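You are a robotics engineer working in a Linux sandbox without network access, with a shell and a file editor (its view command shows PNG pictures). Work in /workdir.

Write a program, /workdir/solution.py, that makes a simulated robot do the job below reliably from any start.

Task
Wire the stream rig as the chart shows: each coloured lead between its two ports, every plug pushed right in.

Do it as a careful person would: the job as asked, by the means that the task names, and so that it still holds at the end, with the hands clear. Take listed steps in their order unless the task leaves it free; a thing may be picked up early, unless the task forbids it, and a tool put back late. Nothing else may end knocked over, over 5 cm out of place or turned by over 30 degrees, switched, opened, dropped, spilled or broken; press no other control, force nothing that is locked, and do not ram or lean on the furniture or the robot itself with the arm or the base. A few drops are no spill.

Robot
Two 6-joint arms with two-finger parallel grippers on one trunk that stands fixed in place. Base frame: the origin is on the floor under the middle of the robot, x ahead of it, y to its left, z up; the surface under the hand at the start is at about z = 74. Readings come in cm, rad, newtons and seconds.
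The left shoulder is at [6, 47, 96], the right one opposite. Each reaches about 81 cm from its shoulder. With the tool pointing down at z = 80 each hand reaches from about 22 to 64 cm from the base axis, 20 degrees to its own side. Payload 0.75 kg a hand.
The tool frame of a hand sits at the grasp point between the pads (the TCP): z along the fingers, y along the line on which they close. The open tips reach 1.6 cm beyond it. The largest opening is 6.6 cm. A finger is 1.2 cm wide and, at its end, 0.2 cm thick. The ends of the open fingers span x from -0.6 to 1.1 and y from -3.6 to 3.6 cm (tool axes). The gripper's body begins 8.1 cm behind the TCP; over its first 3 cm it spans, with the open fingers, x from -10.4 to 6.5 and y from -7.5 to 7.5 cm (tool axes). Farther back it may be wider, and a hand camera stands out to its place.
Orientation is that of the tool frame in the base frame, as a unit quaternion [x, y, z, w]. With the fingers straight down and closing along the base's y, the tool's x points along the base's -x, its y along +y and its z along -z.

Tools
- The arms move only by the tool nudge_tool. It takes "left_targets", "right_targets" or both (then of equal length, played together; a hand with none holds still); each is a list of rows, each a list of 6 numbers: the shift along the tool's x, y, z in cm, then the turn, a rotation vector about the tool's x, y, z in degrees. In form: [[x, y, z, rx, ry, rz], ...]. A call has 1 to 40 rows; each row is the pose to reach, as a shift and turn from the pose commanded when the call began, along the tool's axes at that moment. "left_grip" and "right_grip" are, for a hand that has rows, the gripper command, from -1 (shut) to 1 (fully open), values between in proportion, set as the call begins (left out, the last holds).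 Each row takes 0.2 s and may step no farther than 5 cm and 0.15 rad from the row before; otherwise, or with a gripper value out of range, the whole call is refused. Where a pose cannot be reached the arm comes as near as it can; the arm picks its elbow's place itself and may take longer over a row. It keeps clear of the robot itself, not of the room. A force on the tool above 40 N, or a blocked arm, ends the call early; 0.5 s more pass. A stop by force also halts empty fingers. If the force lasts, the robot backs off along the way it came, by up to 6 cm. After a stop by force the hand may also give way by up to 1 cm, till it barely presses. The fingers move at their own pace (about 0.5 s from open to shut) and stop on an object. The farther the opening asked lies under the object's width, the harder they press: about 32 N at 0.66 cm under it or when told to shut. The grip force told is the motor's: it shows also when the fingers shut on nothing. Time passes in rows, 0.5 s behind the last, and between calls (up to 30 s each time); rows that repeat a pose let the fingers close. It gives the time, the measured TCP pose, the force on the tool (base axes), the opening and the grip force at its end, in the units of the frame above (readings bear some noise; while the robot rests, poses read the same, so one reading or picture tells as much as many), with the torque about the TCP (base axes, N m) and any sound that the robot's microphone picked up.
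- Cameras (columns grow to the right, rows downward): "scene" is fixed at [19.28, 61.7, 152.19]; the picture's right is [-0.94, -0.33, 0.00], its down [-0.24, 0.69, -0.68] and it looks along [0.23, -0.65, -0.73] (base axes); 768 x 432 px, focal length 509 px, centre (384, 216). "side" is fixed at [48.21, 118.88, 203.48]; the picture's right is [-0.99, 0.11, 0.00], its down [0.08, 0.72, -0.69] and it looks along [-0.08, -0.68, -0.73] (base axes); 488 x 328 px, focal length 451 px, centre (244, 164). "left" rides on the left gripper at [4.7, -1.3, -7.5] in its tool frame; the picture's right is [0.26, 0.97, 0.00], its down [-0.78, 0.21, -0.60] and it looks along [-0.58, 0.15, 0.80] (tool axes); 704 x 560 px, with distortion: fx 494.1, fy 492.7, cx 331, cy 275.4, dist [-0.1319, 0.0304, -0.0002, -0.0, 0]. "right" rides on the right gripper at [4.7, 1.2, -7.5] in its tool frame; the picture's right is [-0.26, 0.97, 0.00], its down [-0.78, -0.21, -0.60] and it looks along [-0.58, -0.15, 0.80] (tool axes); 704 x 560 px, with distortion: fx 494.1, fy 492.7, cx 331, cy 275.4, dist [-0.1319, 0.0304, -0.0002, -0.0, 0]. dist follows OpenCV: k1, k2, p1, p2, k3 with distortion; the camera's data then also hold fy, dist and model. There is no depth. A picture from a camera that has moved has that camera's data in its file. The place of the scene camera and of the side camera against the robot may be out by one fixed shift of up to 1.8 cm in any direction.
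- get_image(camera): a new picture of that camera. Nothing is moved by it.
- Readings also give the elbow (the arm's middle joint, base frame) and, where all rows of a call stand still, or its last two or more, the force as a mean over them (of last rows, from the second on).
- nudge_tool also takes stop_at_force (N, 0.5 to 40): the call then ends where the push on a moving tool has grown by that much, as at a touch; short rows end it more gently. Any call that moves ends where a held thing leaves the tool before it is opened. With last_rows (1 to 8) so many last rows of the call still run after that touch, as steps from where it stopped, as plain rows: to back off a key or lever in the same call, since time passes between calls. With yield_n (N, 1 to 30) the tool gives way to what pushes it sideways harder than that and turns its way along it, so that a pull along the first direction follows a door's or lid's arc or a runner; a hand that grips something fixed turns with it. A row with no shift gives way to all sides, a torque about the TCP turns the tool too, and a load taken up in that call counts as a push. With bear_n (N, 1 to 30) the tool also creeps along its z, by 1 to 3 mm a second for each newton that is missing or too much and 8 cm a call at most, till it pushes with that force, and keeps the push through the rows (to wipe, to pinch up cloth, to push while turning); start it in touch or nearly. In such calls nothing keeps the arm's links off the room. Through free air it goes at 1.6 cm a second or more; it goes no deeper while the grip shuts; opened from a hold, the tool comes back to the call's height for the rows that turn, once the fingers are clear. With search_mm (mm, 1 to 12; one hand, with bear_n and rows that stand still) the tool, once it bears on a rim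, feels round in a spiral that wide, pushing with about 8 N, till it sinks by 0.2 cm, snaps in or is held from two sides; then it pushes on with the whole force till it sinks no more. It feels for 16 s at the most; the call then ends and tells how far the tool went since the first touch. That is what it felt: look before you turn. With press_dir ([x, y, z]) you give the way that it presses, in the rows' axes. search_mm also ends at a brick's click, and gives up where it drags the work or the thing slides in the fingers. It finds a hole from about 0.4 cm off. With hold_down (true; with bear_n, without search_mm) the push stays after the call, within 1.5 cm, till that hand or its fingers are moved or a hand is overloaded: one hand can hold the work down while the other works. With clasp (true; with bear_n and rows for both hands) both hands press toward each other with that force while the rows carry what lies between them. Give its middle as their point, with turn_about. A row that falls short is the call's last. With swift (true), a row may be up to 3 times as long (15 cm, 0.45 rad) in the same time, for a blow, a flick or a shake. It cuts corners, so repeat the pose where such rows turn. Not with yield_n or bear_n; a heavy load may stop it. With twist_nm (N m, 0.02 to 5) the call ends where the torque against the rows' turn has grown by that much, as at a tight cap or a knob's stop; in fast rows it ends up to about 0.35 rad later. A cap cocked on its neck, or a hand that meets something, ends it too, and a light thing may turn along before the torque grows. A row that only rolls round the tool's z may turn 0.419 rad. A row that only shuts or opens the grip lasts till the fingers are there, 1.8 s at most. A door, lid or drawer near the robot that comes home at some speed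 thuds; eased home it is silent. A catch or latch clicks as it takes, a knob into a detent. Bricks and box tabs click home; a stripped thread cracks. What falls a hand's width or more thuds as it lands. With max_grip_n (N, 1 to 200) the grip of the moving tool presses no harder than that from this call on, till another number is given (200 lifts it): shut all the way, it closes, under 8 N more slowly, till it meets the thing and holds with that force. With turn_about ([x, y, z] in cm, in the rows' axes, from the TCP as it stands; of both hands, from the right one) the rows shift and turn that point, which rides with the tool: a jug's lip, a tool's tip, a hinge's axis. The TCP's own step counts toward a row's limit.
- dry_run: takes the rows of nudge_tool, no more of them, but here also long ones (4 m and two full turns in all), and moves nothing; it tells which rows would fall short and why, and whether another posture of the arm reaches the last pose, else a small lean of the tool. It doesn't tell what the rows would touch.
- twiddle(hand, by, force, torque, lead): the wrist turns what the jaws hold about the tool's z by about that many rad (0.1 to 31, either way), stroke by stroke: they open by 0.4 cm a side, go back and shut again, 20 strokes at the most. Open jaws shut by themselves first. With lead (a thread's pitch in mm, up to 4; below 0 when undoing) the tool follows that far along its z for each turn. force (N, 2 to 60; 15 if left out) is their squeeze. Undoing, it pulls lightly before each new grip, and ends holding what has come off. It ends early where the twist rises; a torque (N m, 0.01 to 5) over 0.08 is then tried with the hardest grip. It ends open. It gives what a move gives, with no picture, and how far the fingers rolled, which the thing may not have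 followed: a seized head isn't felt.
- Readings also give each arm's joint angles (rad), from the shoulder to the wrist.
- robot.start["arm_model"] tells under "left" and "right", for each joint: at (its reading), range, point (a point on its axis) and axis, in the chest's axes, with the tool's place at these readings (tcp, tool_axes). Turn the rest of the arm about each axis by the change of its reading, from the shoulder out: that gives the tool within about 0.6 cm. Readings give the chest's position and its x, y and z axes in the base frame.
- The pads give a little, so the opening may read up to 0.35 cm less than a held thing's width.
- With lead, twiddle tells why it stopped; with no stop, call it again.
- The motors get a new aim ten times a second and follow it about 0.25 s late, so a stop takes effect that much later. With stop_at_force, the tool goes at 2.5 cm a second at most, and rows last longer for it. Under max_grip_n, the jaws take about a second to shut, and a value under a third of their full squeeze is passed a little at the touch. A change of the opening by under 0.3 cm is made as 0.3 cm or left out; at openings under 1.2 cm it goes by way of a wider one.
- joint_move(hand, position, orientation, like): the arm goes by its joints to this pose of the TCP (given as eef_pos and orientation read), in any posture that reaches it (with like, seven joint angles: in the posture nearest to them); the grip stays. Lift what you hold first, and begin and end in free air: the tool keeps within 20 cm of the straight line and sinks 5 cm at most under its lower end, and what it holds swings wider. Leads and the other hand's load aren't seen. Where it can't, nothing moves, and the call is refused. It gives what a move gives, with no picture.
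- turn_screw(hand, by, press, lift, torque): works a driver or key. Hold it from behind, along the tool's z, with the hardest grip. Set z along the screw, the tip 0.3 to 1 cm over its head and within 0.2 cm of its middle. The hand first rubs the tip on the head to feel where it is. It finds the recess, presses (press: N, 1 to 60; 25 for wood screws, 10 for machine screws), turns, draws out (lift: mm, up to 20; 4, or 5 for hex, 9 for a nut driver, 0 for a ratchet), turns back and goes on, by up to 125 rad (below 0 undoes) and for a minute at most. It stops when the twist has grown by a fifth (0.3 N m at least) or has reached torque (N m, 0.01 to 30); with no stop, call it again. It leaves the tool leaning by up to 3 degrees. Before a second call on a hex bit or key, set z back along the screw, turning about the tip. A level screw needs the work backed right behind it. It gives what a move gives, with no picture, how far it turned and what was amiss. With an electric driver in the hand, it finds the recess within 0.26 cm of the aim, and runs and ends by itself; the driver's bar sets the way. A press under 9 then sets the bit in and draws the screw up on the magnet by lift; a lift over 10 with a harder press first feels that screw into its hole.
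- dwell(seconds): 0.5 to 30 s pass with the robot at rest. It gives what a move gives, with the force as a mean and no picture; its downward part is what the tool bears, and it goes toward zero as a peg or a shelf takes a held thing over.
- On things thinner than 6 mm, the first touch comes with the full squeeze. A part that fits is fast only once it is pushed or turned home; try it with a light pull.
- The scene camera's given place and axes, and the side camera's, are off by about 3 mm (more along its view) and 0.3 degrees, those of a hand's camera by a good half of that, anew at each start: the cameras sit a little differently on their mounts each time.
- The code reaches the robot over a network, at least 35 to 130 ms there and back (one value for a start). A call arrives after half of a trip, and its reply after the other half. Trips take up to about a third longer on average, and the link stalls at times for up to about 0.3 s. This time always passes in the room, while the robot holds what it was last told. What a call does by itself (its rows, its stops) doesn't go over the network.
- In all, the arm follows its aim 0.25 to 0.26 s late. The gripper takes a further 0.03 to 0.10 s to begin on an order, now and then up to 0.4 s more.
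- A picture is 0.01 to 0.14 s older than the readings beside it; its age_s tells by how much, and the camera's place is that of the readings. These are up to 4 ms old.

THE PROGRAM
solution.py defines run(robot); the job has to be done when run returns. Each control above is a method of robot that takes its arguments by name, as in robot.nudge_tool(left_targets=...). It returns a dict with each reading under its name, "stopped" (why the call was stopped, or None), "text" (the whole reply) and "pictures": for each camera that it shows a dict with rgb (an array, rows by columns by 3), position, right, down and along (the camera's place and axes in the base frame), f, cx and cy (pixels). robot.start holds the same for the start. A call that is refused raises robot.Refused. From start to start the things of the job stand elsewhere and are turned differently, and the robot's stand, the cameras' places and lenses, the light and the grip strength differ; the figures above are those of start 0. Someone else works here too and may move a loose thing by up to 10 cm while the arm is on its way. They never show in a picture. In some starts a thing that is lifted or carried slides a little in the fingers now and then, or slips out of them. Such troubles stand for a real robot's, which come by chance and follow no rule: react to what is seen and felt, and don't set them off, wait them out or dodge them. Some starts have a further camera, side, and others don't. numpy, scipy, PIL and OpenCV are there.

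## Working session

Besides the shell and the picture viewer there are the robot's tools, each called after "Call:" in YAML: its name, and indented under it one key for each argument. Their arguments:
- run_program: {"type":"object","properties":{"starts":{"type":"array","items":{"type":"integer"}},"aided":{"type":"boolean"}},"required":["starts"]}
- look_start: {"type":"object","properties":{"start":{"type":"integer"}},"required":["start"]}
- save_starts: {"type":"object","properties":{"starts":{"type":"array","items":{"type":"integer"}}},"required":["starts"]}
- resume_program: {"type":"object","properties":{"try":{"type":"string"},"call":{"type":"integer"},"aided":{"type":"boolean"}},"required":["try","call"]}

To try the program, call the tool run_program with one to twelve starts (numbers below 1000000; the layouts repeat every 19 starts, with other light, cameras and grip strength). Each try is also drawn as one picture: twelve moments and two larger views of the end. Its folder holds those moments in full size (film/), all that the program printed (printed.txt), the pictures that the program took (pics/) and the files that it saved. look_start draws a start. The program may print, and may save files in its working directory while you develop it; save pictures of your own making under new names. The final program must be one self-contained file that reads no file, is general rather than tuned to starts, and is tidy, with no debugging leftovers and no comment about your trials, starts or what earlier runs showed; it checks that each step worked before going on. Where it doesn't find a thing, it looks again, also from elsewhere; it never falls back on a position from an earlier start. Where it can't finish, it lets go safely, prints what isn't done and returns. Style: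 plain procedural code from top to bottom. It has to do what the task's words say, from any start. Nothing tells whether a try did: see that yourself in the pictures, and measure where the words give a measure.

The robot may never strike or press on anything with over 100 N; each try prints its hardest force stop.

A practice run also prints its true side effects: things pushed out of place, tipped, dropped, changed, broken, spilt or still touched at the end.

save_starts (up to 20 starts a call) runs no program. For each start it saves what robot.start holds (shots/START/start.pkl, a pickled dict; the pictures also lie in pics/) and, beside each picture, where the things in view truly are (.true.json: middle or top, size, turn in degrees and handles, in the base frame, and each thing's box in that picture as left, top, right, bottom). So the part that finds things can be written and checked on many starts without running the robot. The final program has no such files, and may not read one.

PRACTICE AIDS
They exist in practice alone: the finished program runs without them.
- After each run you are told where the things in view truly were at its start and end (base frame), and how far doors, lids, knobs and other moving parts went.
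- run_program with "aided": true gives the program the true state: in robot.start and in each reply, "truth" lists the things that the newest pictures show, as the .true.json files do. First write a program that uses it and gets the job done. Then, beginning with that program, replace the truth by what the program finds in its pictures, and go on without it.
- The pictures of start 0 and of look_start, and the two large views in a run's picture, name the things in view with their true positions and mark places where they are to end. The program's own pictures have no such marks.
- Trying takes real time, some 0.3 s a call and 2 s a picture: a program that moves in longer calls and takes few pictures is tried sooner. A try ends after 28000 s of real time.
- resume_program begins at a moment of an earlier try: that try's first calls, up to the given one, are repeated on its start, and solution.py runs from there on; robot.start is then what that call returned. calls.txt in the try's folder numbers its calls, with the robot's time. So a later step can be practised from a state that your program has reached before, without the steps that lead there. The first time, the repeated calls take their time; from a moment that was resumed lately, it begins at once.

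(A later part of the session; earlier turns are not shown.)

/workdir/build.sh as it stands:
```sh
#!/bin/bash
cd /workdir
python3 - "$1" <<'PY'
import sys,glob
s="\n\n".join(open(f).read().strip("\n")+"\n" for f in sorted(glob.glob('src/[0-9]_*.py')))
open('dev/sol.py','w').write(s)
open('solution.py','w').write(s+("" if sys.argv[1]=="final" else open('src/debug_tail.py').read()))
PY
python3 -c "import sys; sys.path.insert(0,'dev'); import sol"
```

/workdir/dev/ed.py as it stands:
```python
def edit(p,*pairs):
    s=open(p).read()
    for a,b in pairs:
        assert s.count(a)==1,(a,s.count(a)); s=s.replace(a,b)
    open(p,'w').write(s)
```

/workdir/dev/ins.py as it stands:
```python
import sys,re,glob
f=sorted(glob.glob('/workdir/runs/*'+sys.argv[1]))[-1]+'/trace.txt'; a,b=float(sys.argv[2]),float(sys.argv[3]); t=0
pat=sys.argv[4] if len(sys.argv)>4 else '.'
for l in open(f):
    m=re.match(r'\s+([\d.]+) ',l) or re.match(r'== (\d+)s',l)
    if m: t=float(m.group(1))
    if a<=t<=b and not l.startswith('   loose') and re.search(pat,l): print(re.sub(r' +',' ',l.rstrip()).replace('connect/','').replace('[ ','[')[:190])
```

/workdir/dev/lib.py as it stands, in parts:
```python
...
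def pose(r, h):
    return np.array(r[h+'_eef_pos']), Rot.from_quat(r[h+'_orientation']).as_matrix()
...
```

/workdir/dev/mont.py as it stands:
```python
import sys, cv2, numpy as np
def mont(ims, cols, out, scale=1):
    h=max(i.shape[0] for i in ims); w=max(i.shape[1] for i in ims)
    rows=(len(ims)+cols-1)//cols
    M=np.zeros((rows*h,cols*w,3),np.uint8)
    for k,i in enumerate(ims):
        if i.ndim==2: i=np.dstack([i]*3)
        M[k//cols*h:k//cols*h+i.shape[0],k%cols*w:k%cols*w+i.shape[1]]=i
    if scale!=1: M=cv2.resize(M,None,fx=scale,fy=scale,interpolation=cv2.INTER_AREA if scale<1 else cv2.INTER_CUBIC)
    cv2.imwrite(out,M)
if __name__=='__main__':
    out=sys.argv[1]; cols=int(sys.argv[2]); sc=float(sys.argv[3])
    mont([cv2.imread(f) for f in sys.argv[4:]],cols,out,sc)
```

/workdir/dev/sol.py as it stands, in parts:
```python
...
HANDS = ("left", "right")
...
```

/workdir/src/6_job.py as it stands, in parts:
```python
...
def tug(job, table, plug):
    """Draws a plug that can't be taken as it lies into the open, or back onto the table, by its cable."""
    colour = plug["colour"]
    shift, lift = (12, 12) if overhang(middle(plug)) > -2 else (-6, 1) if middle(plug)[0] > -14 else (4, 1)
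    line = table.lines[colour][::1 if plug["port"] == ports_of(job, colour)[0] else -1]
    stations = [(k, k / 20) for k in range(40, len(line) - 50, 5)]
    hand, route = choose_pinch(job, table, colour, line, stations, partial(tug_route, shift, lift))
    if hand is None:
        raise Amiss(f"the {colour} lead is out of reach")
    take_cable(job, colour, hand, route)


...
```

View /workdir/view/a.png

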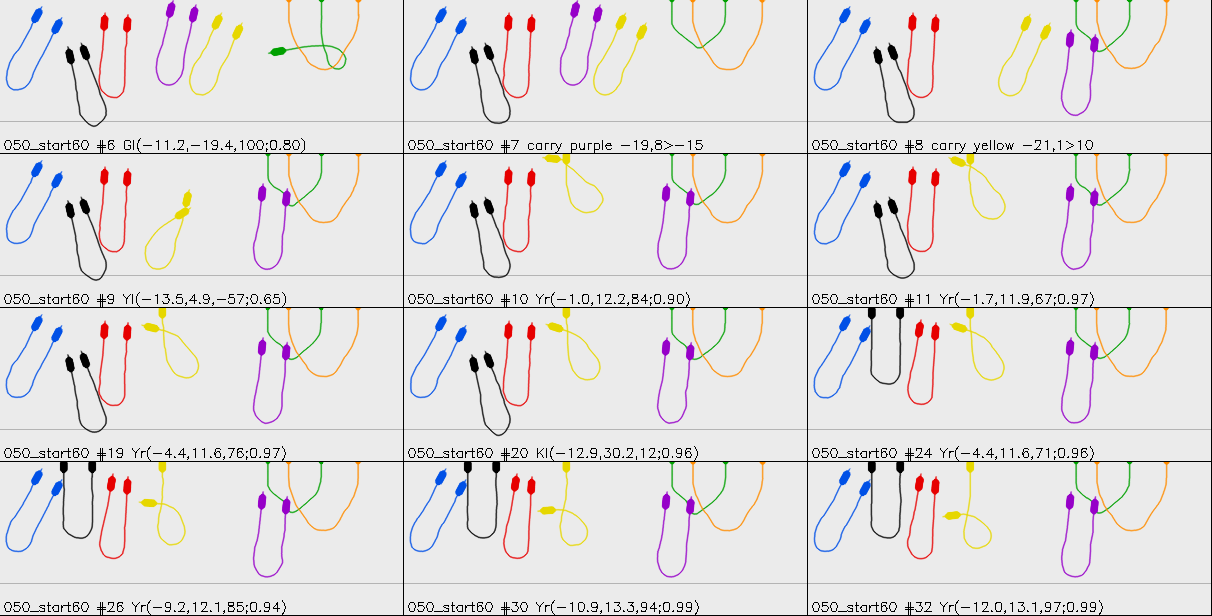

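```bash
cd /workdir/dev; python3 ins.py 050_start60 357 560 | cut -c1-190 | head -130; cat rl.py
```

```text
== 357s carry yellow -21,1>10
 pinch right [-21.47 1.03 1.74] [-26. 10.39 2.74] off 1
 365.4 r travel/swing/go [-21.43 0.63 9.09] [65. -0. 14.] F [-4. -5. 2.] w 2.45
 366.4 r travel/swing/go [-21.19 1.46 5.14] [66. -0. 15.] F [-1. 0. 2.] w 2.45
 367.6 r take_cable/settle/go [-21.32 1.02 2.43] [65. -0. 15.] F [0. 2. 2.] w 2.45
 368.4 r carry/take_cable/go [-21.38 0.94 2.05] [65. 0. 15.] F [-4. -10. 9.] w 2.43
 370.6 r carry/take_cable [-21.52 1.18 2.05] [66. -0. 15.] F [-3. -8. 8.] w 2.45
 371.6 r carry/take_cable/grip [-21.87 1.4 2.02] [65. 0. 15.] F [-4. -6. 8.] w 0.34
 373.3 r take_cable/swing/go [-19.25 -0.12 8.29] [65. -0. 15.] F [0. 1. -4.] w 0.32
 374.9 r take_cable/swing/go [-15.41 -2.1 16.57] [65. -10. 20.] F [3. 5. -3.] w 0.3
 376.5 r take_cable/swing/go [-13.65 -4.23 25.75] [63. -21. 25.] F [0. 3. -4.] w 0.3
 378.8 r take_cable/swing/go [-14.16 10.42 25.7 ] [90. -23. 15.] F [-5. -11. -3.] w 0.3
 380.2 r take_cable/swing/go [-8.18 10.13 21.67] [89. -23. 15.] F [-7. -11. -3.] w 0.3
 381.7 r take_cable/swing/go [-14.53 10.64 16.94] [89. -12. 15.] F [6. 13. 0.] w 0.3
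 383.3 r take_cable/swing/go [-20.81 10.55 11.28] [90. -0. 15.] F [4. 9. -1.] w 0.32
 385.1 r take_cable/swing/go [-25.99 10.35 2.91] [89. 0. 15.] F [0. -0. 6.] w 0.32
 385.9 r take_cable/let_go/grip [-25.99 10.37 2.89] [89. -0. 15.] F [1. 1. 8.] w 1.82
 387.3 r take_cable/let_go/go [-26.6 10.02 5.33] [89. 0. 14.] F [3. 10. -3.] w 1.82
 388.3 r park/travel/go [-26.5 10.38 9.59] [89. 0. 15.] F [1. 2. -4.] w 1.82
 391.5 r travel/swing/go [-21.82 -5.02 28.21] [2. 25. -2.] F [4. 5. -0.] w 6.59
 394.6 r travel/swing/go [-13.27 -19.63 42.26] [-78. 8. -36.] F [0. 0. -3.] w 6.59
 pic 40 l survey/look marks 53 True [-0.02 -0.05 0.01]
 pic 41 r survey/look marks 50 True [-0.05 0.06 0.01]
 plan #9 | un G<P
 moves 0.0 Yl Yr Rl>10 Kl Kr Rr Rl Pl Pr Bl>24 Br Bl
== 395s Yl(-13.5,4.9,-57;0.65)
 400.4 l travel/swing/go [-16.25 13.55 26.41] [16. -22. -3.] F [1. -1. 3.] w 6.59
 403.2 l travel/swing/go [-15.13 7.56 8.48] [-57. 0. 15.] F [-4. 6. 1.] w 6.59
 pic 42 l move_plug/find_again/look marks 50 True [0.06 0.02 0.1 ]
 again Yl(-13.2,4.4,-58;0.82) z 0.71 [-58. 0. 0.]
 take left 15 [0.7 0.45] 0.2
 404.8 l take_hold/settle/go [-13.18 4.72 4. ] [-58. 0. 15.] F [-4. 6. 2.] w 2.7
 406.0 l lower/settle/go [-13.13 4.58 2.89] [-58. -0. 15.] F [-0. -0. 3.] w 2.7
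 406.9 l lower/settle/go [-13.16 4.62 2.5 ] [-58. -0. 15.] F [1. -2. 2.] w 2.7
 407.6 l lower/settle/go [-13.22 4.7 1.98] [-58. -0. 15.] F [2. -2. 2.] w 2.7
 408.6 l move_plug/take_hold/grip [-13.24 4.7 1.94] [-58. -0. 15.] F [-1. 2. 4.] w 1.38
 410.5 l handle/move_plug/go [-13.29 4.83 10.54] [-58. -0. 15.] F [-0. -0. -5.] w 1.38 | tip [-11.88 -7.45 5.24] [-58.4 0.5 -0.1]
 412.9 l move_plug/swing/go [-6.63 9.49 11.15] [0. -0. 15.] F [-5. 7. -0.] w 1.39 | tip [-3.93 -0.51 5.87] [0.2 0. -0.3]
 414.3 l plug_in/line_up/go [-5.99 9.7 5.73] [-0. 0. 15.] F [1. -1. 2.] w 1.39 | tip [-3.29 -0.31 0.45] [-0.2 0. 0. ]
 415.9 l line_up/creep/press [-4.85 9.69 5.35] [-0. 0. 15.] F [-8. 7. 0.] w 1.38 | tip [-2.15 -0.33 0.07] [-0.3 0. 0. ]
 417.1 l line_up/creep/press [-3.82 10.14 5.39] [0. 0. 15.] F [-6. 8. 0.] w 1.38 | tip [-1.12 0.17 0.11] [0.5 -0. 0.1]
 pic 43 l line_up/see_held/look marks 4 True [0.04 -0.01 0.09]
 held at [-1.87 10.19 4.24] ypr [0.3 0.2 -0.1] match 0.83 seen 0.39 shift [0.33 0.04 -0.01] [-0.2 0.2 -0.1]
 418.4 l line_up/creep/press [-3.72 10.09 5.25] [0. 0. 15.] F [-8. 8. 1.] w 1.38 | tip [-0.69 0.15 -0.04] [0.2 0.3 -0.1]
 419.4 l line_up/creep/press [-3.56 9.88 5.19] [0. -0. 15.] F [-8. 7. 1.] w 1.38 | tip [-0.53 -0.07 -0.11] [0.1 0.2 -0.2]
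 420.4 l line_up/creep/press [-3.22 9.54 5.25] [0. 0. 15.] F [-9. 7. 1.] w 1.38 | tip [-0.19 -0.42 -0.04] [-0.2 0.3 -0.1]
 421.9 l plug_in/shove/press [-3.17 9.51 5.2 ] [-1. 0. 15.] F [-14. 6. 1.] w 1.38 | tip [-0.15 -0.48 -0.1 ] [-0.7 0.4 0. ]
 423.4 l plug_in/shove/press [-3.13 9.49 5.22] [-0. 0. 15.] F [-18. 7. 2.] w 1.38 | tip [-0.11 -0.49 -0.09] [-0.6 0.5 0.1]
 shove 5 LAN False
 pic 44 l plug_in/see_held/look marks 3 True [0. 0.02 0.08]
 held at [-1.28 9.49 4.05] ypr [-0.8 1. 0. ] match 0.83 seen 0.39 shift [-0.02 -0.03 0.01] [-0.2 0.6 -0.1]
 425.5 l move_plug/plug_in/ease [-3.16 9.46 5.28] [-0. 0. 15.] F [-7. 7. 1.] w 1.38 | tip [-0.15 -0.54 -0.03] [-0.6 1.1 -0.1]
 426.5 l move_plug/plug_in/go [-4.29 9.56 4.79] [-0. 0. 15.] F [8. -9. -4.] w 1.38 | tip [-1.29 -0.46 -0.54] [-0.9 1.4 0.1]
 427.5 l plug_in/line_up/go [-6.25 9.57 5.66] [1. 0. 16.] F [8. -8. -2.] w 1.38 | tip [-3.22 -0.4 0.41] [0.1 0. 0. ]
 429.3 l line_up/creep/press [-4.75 9.89 5.83] [0. -0. 16.] F [-6. 6. 1.] w 1.38 | tip [-1.71 -0.09 0.6 ] [0. -0.4 -0.4]
 430.3 l line_up/creep/press [-4.44 9.68 5.4 ] [0. -0. 16.] F [-7. 7. 1.] w 1.38 | tip [-1.41 -0.3 0.14] [-0.2 -0. -0.4]
 pic 45 l line_up/see_held/look marks 4 True [0.06 -0.02 0.03]
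 held at [-2.51 9.65 4.2 ] ypr [-0.2 0.2 -0.6] match 0.83 seen 0.40 shift [-0.02 -0.02 0.01] [-0.1 0.2 -0.1]
 432.0 l line_up/creep/press [-4.35 9.64 5.35] [-0. 0. 16.] F [-5. 1. 1.] w 1.38 | tip [-1.34 -0.39 0.1 ] [-0.8 0.2 -0.1]
 433.0 l line_up/creep/press [-4.22 9.49 5.22] [-0. -0. 16.] F [-8. 5. 1.] w 1.38 | tip [-1.21 -0.54 -0.02] [-0.7 0.1 -0.4]
 434.0 l line_up/creep/press [-3.06 10.03 5.04] [1. 0. 16.] F [-9. 7. -0.] w 1.38 | tip [-0.06 0.05 -0.21] [0.1 0.2 -0.1]
 435.4 l plug_in/shove/press [-2.84 9.96 5.12] [1. 1. 16.] F [-14. 9. 4.] w 1.38 | tip [0.17 -0.03 -0.14] [-0. 0.4 0.2]
 436.2 l plug_in/shove/press [-2.78 9.95 5.12] [1. 1. 16.] F [-15. 11. 3.] w 1.38 | tip [0.22 -0.03 -0.14] [0. 0.6 0.3]
 438.1 l plug_in/shove/press [-2.5 9.98 5.11] [0. 1. 16.] F [-14. 2. 0.] w 1.38 | tip [0.5 -0.01 -0.14] [-0.1 0.3 0.2]
 439.1 l plug_in/shove/press [-2.48 9.96 5.12] [1. 1. 16.] F [-19. 11. 3.] w 1.38 | tip [0.52 -0.01 -0.14] [0.1 0.4 0.3]
 440.7 l plug_in/shove/press [-2.41 9.95 5.09] [1. 1. 16.] F [-21. 10. 2.] w 1.38 | tip [0.59 -0.03 -0.17] [0. 0.4 0.4]
 442.3 l plug_in/shove/press [-2.3 9.9 5.08] [1. 1. 16.] F [-16. -2. 3.] w 1.38 | tip [0.71 -0.07 -0.16] [0. 0.2 0.3]
 443.9 l plug_in/shove/press [-2.26 9.89 5.07] [0. 1. 16.] F [-23. 1. 0.] w 1.38 | tip [0.75 -0.09 -0.17] [-0.1 0.1 0.4]
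 445.6 l plug_in/shove/press [-1.98 9.99 5.17] [1. 1. 17.] F [-1. 1. 3.] w 1.38 stopped in row 5 (left hand): the arm was blocked (hand on something outside); t heard: snap | tip [1.04 0.01 
 shove 5 LAN True
 446.5 l move_plug/plug_in/ease [-1.98 9.99 5.17] [1. 1. 17.] F [-1. 1. 2.] w 1.38 | tip [1.04 0.01 -0.04] [-0. -0.5 0.2]
 447.5 l plug_in/let_go/grip [-2.1 9.88 5.2 ] [0. 1. 17.] F [-6. 5. 1.] w 2.58 | tip [0.92 -0.11 -0.02] [-0.4 -0.4 0.5]
 448.7 l plug_in/let_go/go [-2.58 10.11 7.6 ] [-0. 1. 16.] F [5. -5. -4.] w 2.58
 449.5 l inspect/travel/go [-2.48 9.98 9.5 ] [-0. 1. 16.] F [0. -0. -4.] w 2.58
 450.8 l travel/swing/go [-4.42 10.07 11.76] [0. -0. 15.] F [7. -9. -2.] w 6.58
 pic 46 l move_plug/inspect/look marks 29 True [-0.03 -0.03 0.01]
 gap near yellow 5 0.11 at [-0.11 10.02 4.04] ypr [0.5 -0.1 0.4] match 0.86 seen 1.00
 454.8 l travel/swing/go [-13.29 19.84 42.4 ] [78. -9. -36.] F [4. -4. 0.] w 6.58
 pic 47 l survey/look marks 50 True [-0.01 -0.06 0.01]
 pic 48 r survey/look marks 51 True [-0.04 0.04 0. ]
 plan #10 | un G<P
 moves 0.0 Yr Rl>10 Kl Kr Rr Rl Bl>24 Pl Pr Br Bl
== 455s Yr(-1.0,12.2,84;0.90)
 drag
 pinch right [-4.48 6.58 1.77] [-10.6 6.89 2.77] off 54
 466.4 r travel/swing/go [-5.01 6.3 7.88] [45. -0. 28.] F [-5. -7. 2.] w 2.42
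 467.4 r travel/swing/go [-4.11 6.42 4.69] [45. 0. 30.] F [-0. -1. 2.] w 2.42
 468.6 r take_cable/settle/go [-4.52 6.56 2.51] [45. 0. 30.] F [-4. -6. 7.] w 2.4
 469.6 r tug/take_cable/go [-4.22 7.06 2.49] [45. -0. 31.] F [-5. -7. 7.] w 2.4
 471.8 r handle/tug/take_cable [-4.21 7.09 2.5 ] [45. -0. 31.] F [-2. -4. 5.] w 2.38
 472.8 r tug/take_cable/grip [-4.56 7.38 2.51] [45. -0. 31.] F [-4. -4. 4.] w 0.0
 473.8 r take_cable/let_go/grip [-4.57 7.46 2.51] [45. 0. 31.] F [1. 1. 3.] w 1.79
 475.0 r take_cable/let_go/go [-4.93 6.81 4.67] [45. -0. 30.] F [5. 8. -5.] w 1.79
!! AMISS the yellow cable was not pinched properly
 476.0 r park/travel/go [-4.95 6.8 9.47] [45. -0. 30.] F [2. 2. -4.] w 1.79
 480.5 r travel/swing/go [-13.52 -20.12 42.24] [-78. 9. -37.] F [2. 2. -1.] w 6.59
 pic 49 l survey/look marks 51 True [-0.03 -0.05 0.02]
 pic 50 r survey/look marks 49 True [-0.03 0.04 -0. ]
 plan #11 | un G<P
 moves 0.0 Yr Rl>10 Kl Kr Rr Rl Pl Pr Bl>24 Br Bl
== 480s Yr(-1.7,11.9,67;0.97)
 drag
 pinch right [-6.55 4.86 1.74] [-12.58 4.97 2.74] off 47
 491.4 r travel/swing/go [-6.58 5.14 9.34] [36. -0. 14.] F [-6. -8. 0.] w 2.4
 492.4 r travel/swing/go [-6.21 4.61 4.81] [36. -0. 15.] F [1. 1. 3.] w 2.42
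 493.7 r take_cable/settle/go [-6.78 4.91 2.19] [36. 0. 15.] F [-2. -3. 4.] w 2.42
 494.5 r tug/take_cable/go [-6.49 5.21 2.03] [36. -0. 15.] F [-8. -10. 4.] w 2.42
 496.7 r handle/tug/take_cable [-6.4 5.29 2.03] [36. 0. 15.] F [-3. -4. 5.] w 2.4
 497.7 r tug/take_cable/grip [-6.37 5.28 2.03] [36. 0. 15.] F [-1. -0. 4.] w 0.0
 498.7 r take_cable/let_go/grip [-6.12 5.1 2.05] [36. 0. 15.] F [-1. 0. 2.] w 1.79
 499.9 r take_cable/let_go/go [-7.07 4.92 4.45] [36. -0. 15.] F [7. 10. -4.] w 1.79
!! AMISS the yellow cable was not pinched properly
 500.9 r park/travel/go [-7.02 4.96 9.48] [36. -0. 15.] F [0. 1. -4.] w 1.79
 504.9 r travel/swing/go [-13.31 -20.38 42.22] [-78. 9. -37.] F [3. 1. 1.] w 6.59
 pic 51 l survey/look marks 50 True [-0.03 -0.06 -0.01]
 pic 52 r survey/look marks 50 True [-0.03 0.05 -0. ]
 plan #12 | un G<P
 moves 0.0 Yr Rl>10 Kl Kr Rr Rl Pl Pr Bl>24 Br Bl
== 505s Yr(-3.3,11.6,72;0.97)
 drag
 pinch left [-5.2 6.72 1.6 ] [-11.03 6.49 2.6 ] off 65
 515.0 l travel/swing/go [-11.24 12.95 27.64] [-19. -18. 4.] F [-5. 6. -2.] w 2.37
 518.6 l travel/swing/go [-5.29 6.67 9.52] [-116. -0. -0.] F [-8. 8. 1.] w 2.37
 519.7 l travel/swing/go [-4.89 6.66 4.69] [-116. 1. 0.] F [1. -2. 2.] w 2.37
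 520.9 l take_cable/settle/go [-5.27 6.63 2.15] [-116. -0. 0.] F [2. -3. 2.] w 2.37
 521.7 l tug/take_cable/go [-5.24 6.73 1.74] [-116. -0. -0.] F [1. -1. 2.] w 2.37
 523.9 l handle/tug/take_cable [-5.22 6.73 1.7 ] [-116. -0. -0.] F [-3. 3. 6.] w 2.34
 524.9 l tug/take_cable/grip [-5.14 6.73 1.69] [-116. 0. -0.] F [7. -8. 7.] w 0.0
 525.9 l take_cable/let_go/grip [-5.09 6.77 1.71] [-116. 0. -0.] F [-2. 1. 3.] w 1.79
 527.1 l take_cable/let_go/go [-5.66 6.95 4.27] [-116. -0. -0.] F [7. -9. -3.] w 1.79
import sys,pickle,glob; sys.path.insert(0,'/workdir/dev')
from sol import *
from mont import mont
np.set_printoptions(precision=2,suppress=True,linewidth=200)
def rundir(tag): return sorted(glob.glob('/workdir/runs/*'+tag))[-1]
def load(tag): return pickle.load(open(rundir(tag)+'/log.pkl','rb'))
def view_of(e):
    pic=dict(e['pic'],rgb=cv2.imdecode(e['png'],1)); v=develop(pic,e['hand'],e['width']); v['camera']=e['camera']; return v
def bgr(v): return np.uint8(255*np.clip(v['rgb'][...,::-1]/255,0,1)**.7).copy()
def draw(v,kind,pose,im,col=(0,255,255)):
    pts,n=outline(PARTS[kind],inverse(pose)@v['camera'])
    for p in project(v['camera'],apply(pose,pts)): cv2.circle(im,tuple(np.int32(np.clip(p,-999,1999)*16)),14,col,-1,cv2.LINE_AA,4)
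    return im
def ypr(p): return np.degrees(Rotation.from_matrix(p[:3,:3]).as_euler('ZYX'))
if __name__=='__main__':
    L=load(sys.argv[1]); cols=int(sys.argv[2]); sc=float(sys.argv[3]); crop=sys.argv[4]; ims=[]
    for k in sys.argv[5:]:
        e=L[int(k)]; v=view_of(e); im=bgr(v)
        for kind,pose,m in e['fits']: draw(v,kind,pose,im)
        if crop!='-':
            a,b,c,d=map(int,crop.split(',')); im=im[b:d,a:c].copy()
        cv2.putText(im,k+' '+e['tag'].replace('/look/study','').split('/')[-1],(3,int(16/sc)),0,.5/sc,(0,255,255),max(1,int(1/sc+.4))); ims.append(im)
    mont(ims,cols,'/workdir/view/a.png',sc)
```

```bash
cd /workdir/dev; python3 rl.py 050_start60 3 0.62 - 40 42 46 47 51 53; grep -E "^==|pinch|grip \[|AMISS" ../runs/050_start60/trace.txt | awk '/== 455s/,/== 1210s/' | grep -v let_go | cut -c1-130 | head -90
```

```text
== 455s Yr(-1.0,12.2,84;0.90)
   pinch right [-4.48  6.58  1.77] [-10.6    6.89   2.77] off 54
      472.8 r tug/take_cable/grip [-4.56  7.38  2.51] [45. -0. 31.] F [-4. -4.  4.] w 0.0  
!! AMISS the yellow cable was not pinched properly
== 480s Yr(-1.7,11.9,67;0.97)
   pinch right [-6.55  4.86  1.74] [-12.58   4.97   2.74] off 47
      497.7 r tug/take_cable/grip [-6.37  5.28  2.03] [36.  0. 15.] F [-1. -0.  4.] w 0.0  
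!! AMISS the yellow cable was not pinched properly
== 505s Yr(-3.3,11.6,72;0.97)
   pinch left [-5.2   6.72  1.6 ] [-11.03   6.49   2.6 ] off 65
      524.9 l tug/take_cable/grip [-5.14  6.73  1.69] [-116.    0.   -0.] F [ 7. -8.  7.] w 0.0  
!! AMISS the yellow cable was not pinched properly
== 535s Yr(-3.3,11.6,69;0.97)
   pinch left [-6.63  5.43  1.6 ] [-12.72   5.65   2.6 ] off 57
      550.5 l tug/take_cable/grip [-6.51  5.35  1.71] [46.  0. -0.] F [-9. 10.  5.] w 0.0  
!! AMISS the yellow cable was not pinched properly
== 556s Yr(-3.5,11.6,72;0.97)
   pinch left [-6.09  5.68  1.6 ] [-12.     5.47   2.6 ] off 59
      577.6 l tug/take_cable/grip [-6.03  5.6   1.71] [-136.   -0.   -0.] F [-6.  7.  7.] w 0.0  
!! AMISS the yellow cable was not pinched properly
== 588s Yr(-3.0,11.6,73;0.97)
   pinch right [-5.78  5.41  1.74] [-11.84   5.55   2.74] off 57
      606.2 r tug/take_cable/grip [-5.79  5.93  2.46] [51.  1. 16.] F [-6. -6.  3.] w 0.0  
!! AMISS the yellow cable was not pinched properly
== 614s Yr(-3.7,11.6,74;0.97)
   pinch right [-8.75  3.44  1.74] [-14.8    3.56   2.74] off 42
      631.7 r tug/take_cable/grip [-8.76  3.82  2.43] [42.  0. 15.] F [-2. -2.  5.] w 0.0  
!! AMISS the yellow cable was not pinched properly
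== 639s Yr(-4.8,11.6,73;0.96)
   pinch left [-6.65  6.23  1.74] [-12.56   6.08   2.74] off 64
      659.5 l tug/take_cable/grip [-6.67  6.04  1.9 ] [-121.   -0.   15.] F [-10.   9.   6.] w 0.0  
!! AMISS the yellow cable was not pinched properly
== 670s Yr(-4.5,11.6,73;0.97)
   pinch left [-6.56  5.9   1.6 ] [-12.71   6.15   2.6 ] off 62
      686.2 l tug/take_cable/grip [-6.69  5.97  1.7 ] [59. -0. -0.] F [ 4. -7.  6.] w 0.0  
!! AMISS the yellow cable was not pinched properly
== 692s Yr(-4.4,11.6,76;0.97)
   pinch right [-10.69   1.94   1.6 ] [-16.76   2.14   2.6 ] off 32
      710.5 r tug/take_cable/grip [-10.62   2.44   2.26] [42.  0.  0.] F [-4. -5.  3.] w 0.0  
!! AMISS the yellow cable was not pinched properly
== 718s Kl(-12.9,30.2,12;0.96)
      730.7 l move_plug/take_hold/grip [-13.07  30.21   1.72] [12. -0.  0.] F [ 2. -1.  2.] w 1.98  
== 756s Kr(-2.9,26.4,1;0.53)
   pinch left [-9.1  26.34  1.6 ] [-15.1   26.33   2.6 ] off 59
      772.8 l tug/take_cable/grip [-9.23 26.33  1.68] [-2. -0.  0.] F [-2.  1.  4.] w 0.29  
== 782s Kr(-2.9,24.1,-6;0.53)
      796.1 l move_plug/take_hold/grip [-2.46 24.2   2.35] [-7. -0. 15.] F [-3.  3.  4.] w 1.98  
== 808s Kr(-8.1,23.5,-37;0.94)
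      824.9 l move_plug/take_hold/grip [-8.04 23.68  1.8 ] [-37.  -0.  10.] F [-4.  2.  4.] w 1.98  
== 852s Yr(-4.4,11.6,71;0.96)
   pinch left [-8.94  4.12  1.6 ] [-14.99   4.28   2.6 ] off 46
      867.6 l tug/take_cable/grip [-8.95  4.11  1.73] [34.  0. -0.] F [-4.  4.  4.] w 0.0  
!! AMISS the yellow cable was not pinched properly
== 873s Yr(-4.6,11.6,74;0.96)
   pinch left [-8.2   4.19  1.6 ] [-14.15   4.03   2.6 ] off 50
      894.5 l tug/take_cable/grip [-8.03  4.2   2.08] [-146.    0.    0.] F [-2.  3.  5.] w 0.26  
== 910s Yr(-9.2,12.1,85;0.94)
!! AMISS the yellow plug is not where it was seen
== 926s Yr(-9.2,12.1,85;0.74)
!! AMISS the yellow plug is not where it was seen
== 974s Yr(-8.9,8.6,51;0.00)
   pinch left [-12.38   5.04   1.6 ] [-18.35   4.93   2.6 ] off 57
      995.6 l tug/take_cable/grip [-12.27   4.69   1.72] [-158.    1.   -0.] F [ 1. -2.  5.] w 0.26  
== 1033s Yr(-9.6,9.3,47;0.00)
   pinch left [-13.16   5.72   1.6 ] [-19.12   5.58   2.6 ] off 57
      1053.7 l tug/take_cable/grip [-13.08   5.77   1.72] [-152.   -0.    0.] F [0. 2. 5.] w 0.26  
== 1069s Yr(-10.9,13.3,94;0.99)
   pinch left [-11.31   8.27   1.6 ] [-17.14   8.03   2.6 ] off 64
      1086.6 l tug/take_cable/grip [-11.29   8.01   1.73] [-117.   -0.   -0.] F [-4.  6.  5.] w 0.26  
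== 1135s Yr(-10.7,9.9,47;0.00)
   pinch left [-14.68   6.27   1.6 ] [-20.65   6.14   2.6 ] off 57
      1155.5 l tug/take_cable/grip [-14.6    6.15   1.77] [-154.    0.   -0.] F [-3.  5.  4.] w 0.27  
== 1171s Yr(-12.0,13.1,97;0.99)
      1185.8 l move_plug/take_hold/grip [-12.01  13.38   2.47] [93. -0.  6.] F [ 2. -1.  3.] w 1.41  
== 1197s Yr(-9.7,4.8,45;0.98)
      1214.4 r move_plug/take_hold/grip [-9.91  4.98  2.1 ] [42.  0. 22.] F [-2. -1.  5.] w 1.39  
== 1252s Pl(-9.0,-13.4,-6;0.98)
      1264.3 r move_plug/take_hold/grip [ -9.04 -13.45   2.06] [-7.  0. 15.] F [-2. -1.  2.] w 1.58  
== 1332s carry red -22,21>10
   pinch left [-21.74  20.65   1.6 ] [-26.04  10.53   2.6 ] off 2
      1347.6 l carry/take_cable/grip [-21.88  20.77   1.77] [-93.   0.  -0.] F [-2.  2. 10.] w 0.3  
== 1370s Pr(-9.8,-20.6,-45;0.70)
      1381.5 r move_plug/take_hold/grip [ -9.71 -21.     3.07] [-41.  -1.  13.] F [2. 0. 8.] w 3.1  
      1385.4 r move_plug/take_hold/grip [ -9.67 -20.78   2.02] [-41.   0.  13.] F [ 1. -2.  5.] w 1.58  
== 1426s Rl(-10.6,15.5,3;0.98)
      1440.1 l move_plug/take_hold/grip [-10.95  15.62   1.95] [ 4. -0. 15.] F [-1.  2.  4.] w 1.58  
== 1465s Rr(-9.7,6.9,-43;0.99)
      1479.0 l move_plug/take_hold/grip [-9.9   6.79  2.  ] [-41.  -0.  24.] F [-3.  6.  3.] w 1.58  
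!! AMISS the left hand can't reach [-2.4 -0.3  5. ]
== 1574s Rr(-7.8,1.9,-43;0.99)
```

View /workdir/view/a.png

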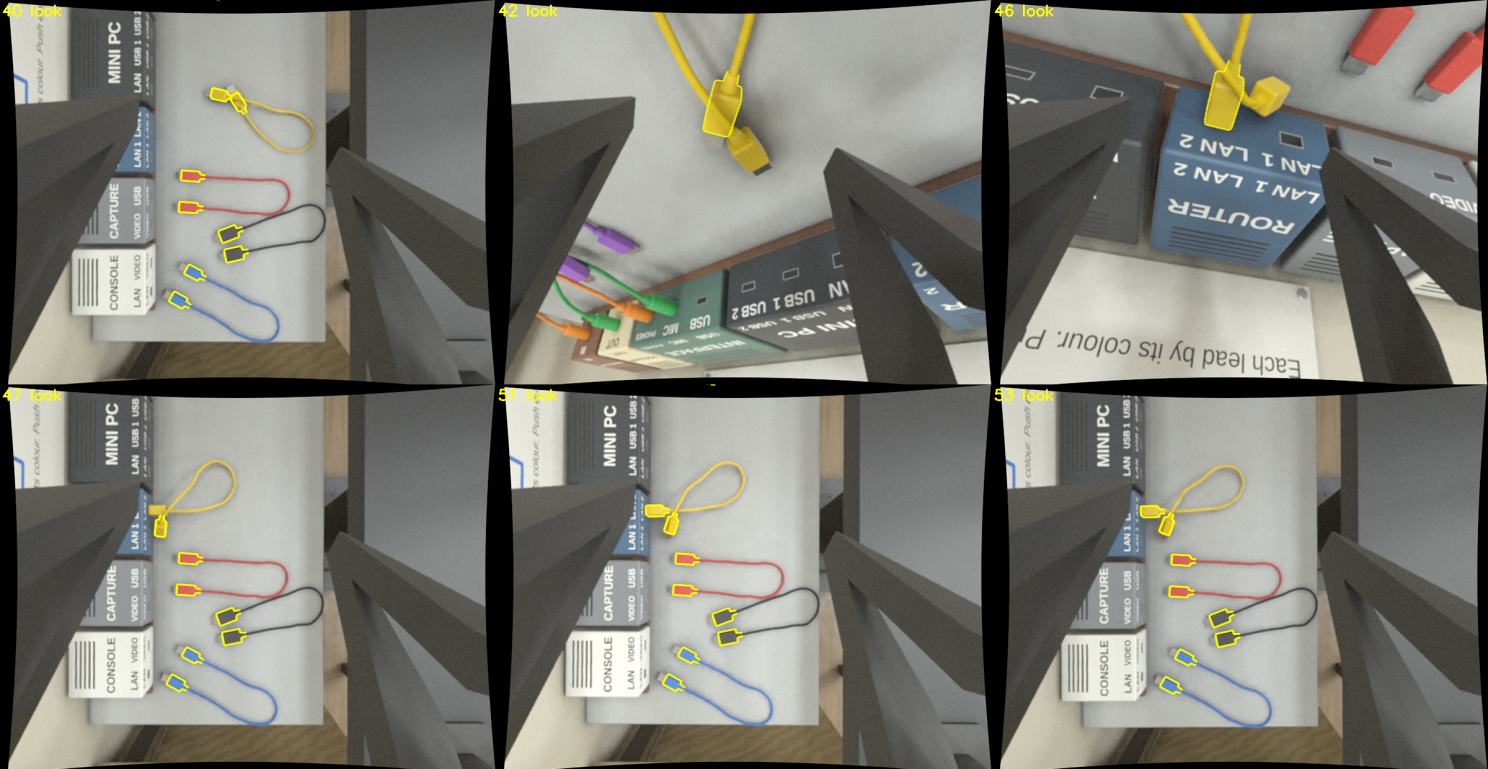

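```bash
cd /workdir/dev; python3 tb.py 3 050_start77:0,3 050_start89:0,1,2,13 050_start129:15,16,21 050_start65:8,12,19; python3 ins.py 050_start89 36 100 | cut -c1-170 | head -50
```

```text
 36.2 r travel/swing/go [-13.02 -19.97 42.44] [-78. 9. -36.] F [-2. -1. 0.] w 6.6
 pic 10 l survey/look marks 58 True [0.02 0.09 0. ]
 pic 11 r survey/look marks 51 True [-0.02 -0.12 -0.05]
 plan #0 | un Y<P
 moves 0.0 Bl>31 Bl Br Kl>31 Pl>-1 Yl>9 Gl>-13 Or Ol Gr Gl Pr Pl Yl Yr Rr Rl Kr Kl
== 36s carry blue -20,33>32
 pinch left [-20.32 33.24 1.74] [-26. 30.99 2.74] off 1
 43.4 l travel/swing/go [-20.6 33. 9.18] [96. 0. 15.] F [1. -1. 1.] w 2.43
 44.4 l travel/swing/go [-20.11 33.41 4.71] [96. 0. 15.] F [1. -2. 3.] w 2.43
 45.6 l take_cable/settle/go [-20.43 33.18 2.42] [97. -0. 15.] F [1. -1. 3.] w 2.43
 46.4 l carry/take_cable/go [-20.28 33.15 1.83] [96. 0. 15.] F [-3. 4. 3.] w 2.43
 48.6 l carry/take_cable [-20.2 33.09 1.79] [96. -0. 15.] F [-3. 3. 7.] w 2.47
 49.6 l carry/take_cable/grip [-20.28 33.02 1.78] [96. -0. 15.] F [-4. 2. 8.] w 0.34
 51.2 l take_cable/swing/go [-18.2 33.85 8.7 ] [97. 0. 15.] F [-0. 0. -5.] w 0.33
 52.8 l take_cable/swing/go [-13.79 34.56 16.66] [97. -11. 13.] F [-1. -1. -4.] w 0.33
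 54.4 l take_cable/swing/go [-13.63 35.29 26.32] [97. -23. 12.] F [0. 0. -5.] w 0.32
 55.6 l take_cable/swing/go [-13.8 30.94 26.02] [89. -23. 16.] F [-4. 5. -2.] w 0.31
 57.0 l take_cable/swing/go [-7.86 31.06 22.39] [90. -23. 15.] F [-5. 5. -1.] w 0.31
 58.4 l take_cable/swing/go [-13.3 30.85 18.03] [90. -12. 15.] F [1. -2. 3.] w 0.31
 60.2 l take_cable/swing/go [-21.14 31.03 10.82] [90. -0. 15.] F [1. -1. 3.] w 0.3
 61.9 l take_cable/swing/go [-25.98 30.9 3.06] [90. 0. 15.] F [-1. -1. 2.] w 0.29
 62.9 l take_cable/let_go/grip [-25.99 30.91 3.04] [90. 0. 15.] F [0. 1. 2.] w 1.8
 64.1 l take_cable/let_go/go [-26.33 31.02 6.14] [90. 0. 15.] F [3. -3. -5.] w 1.79
 65.0 l park/travel/go [-26.31 31.08 9.48] [90. -0. 15.] F [1. 0. -4.] w 1.79
 67.7 l travel/swing/go [-13.5 20.03 42.73] [78. -10. -36.] F [-5. 4. -5.] w 6.6
 pic 12 l survey/look marks 54 True [-0.04 0.03 -0. ]
 pic 13 r survey/look marks 51 True [-0.05 -0.07 -0.02]
 72.8 l travel/swing/go [-4.62 34.62 10.75] [0. 0. 14.] F [0. -0. 2.] w 6.6
 pic 14 l search/inspect/look marks 25 True [-0.06 -0.06 -0.01]
 gap near blue 0 None at [0. 35.2 4.05] ypr [0. 0. 0.] match 0.00 seen 0.91
 74.2 l travel/swing/go [-4.27 38.31 14.81] [-0. -0. 15.] F [6. -3. -2.] w 6.6
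 pic 15 l search/inspect/look marks 16 True [-0. -0.02 -0.01]
 gap near blue 0 None at [0. 35.2 4.05] ypr [0. 0. 0.] match 0.00 seen 0.94
 76.7 l travel/swing/go [-4.53 14.32 11.37] [-0. 1. 15.] F [-5. 7. 1.] w 6.6
 pic 16 l search/inspect/look marks 32 True [-0.04 0.03 -0.01]
 gap near blue 4 None at [-0.89 14.4 4.05] ypr [0. -0. -0.] match 0.16 seen 0.89
 78.0 l travel/swing/go [-3.92 17.58 14.5 ] [0. 0. 15.] F [6. -9. -0.] w 6.6
 pic 17 l search/inspect/look marks 52 True [0.01 0.02 0.01]
 gap near blue 4 None at [-0.69 14.4 4.05] ypr [-0. -0. 0.] match 0.20 seen 0.68
 80.1 l travel/swing/go [-14.87 31.84 22.38] [-14. -1. 11.] F [4. -4. -1.] w 6.6
 pic 18 l search/view_from/look marks 54 True [0.02 -0.02 -0. ]
 82.5 l travel/swing/go [-15.43 11.21 21.43] [-15. 1. 9.] F [-3. 9. -2.] w 6.6
 pic 19 l search/view_from/look marks 61 True [-0.01 0.04 0.02]
 86.8 l travel/swing/go [-13.08 19.7 42.39] [78. -9. -36.] F [5. -4. 3.] w 6.6
 90.5 r travel/swing/go [-15.05 -10.69 21.84] [14. -0. 10.] F [1. 1. 3.] w 6.6
 pic 20 r search/view_from/look marks 53 True [-0.02 -0.01 -0.03]
 93.0 r travel/swing/go [-14.94 -31.8 22.42] [14. 0. 11.] F [6. 2. 0.] w 6.6
 pic 21 r search/view_from/look marks 41 True [0.09 -0. 0.01]
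 plan #1 | un Y<P lostBr
== 93s carry blue -32,30>27
```

View /workdir/view/a.png

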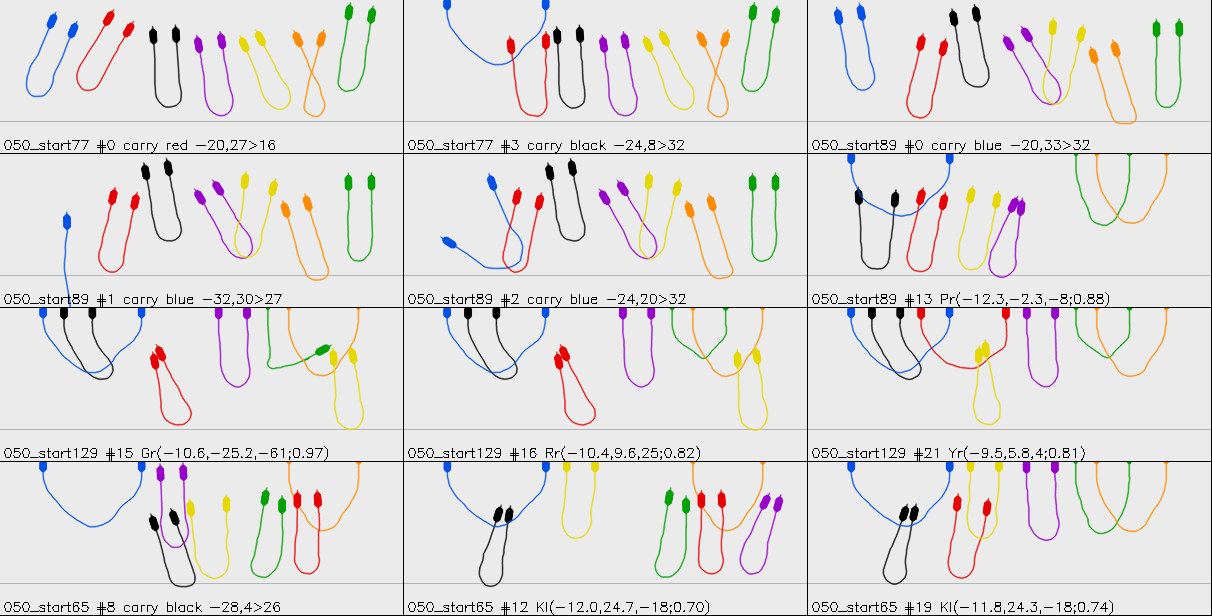

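```bash
cd /workdir; PYTHONPATH=dev python3 - <<'EOF'
from ed import edit
edit('src/6_job.py',("""    stations = [(k, k / 20) for k in range(40, len(line) - 50, 5)]
""","""    missed = [pose[:2, 3] for hand in HANDS for pose in job.slips[hand]]
    stations = [(k, k / 20 + sum(max(0, 2.5 - np.linalg.norm(line[k] - spot) / 2) for spot in missed))
                for k in range(40, len(line) - 50, 5)]
"""))
EOF
./build.sh dbg; cd /tmp && python3 -c "import sys; sys.path.insert(0,'/workdir/dev'); import sol; print('ok')"
```

```text
ok
```

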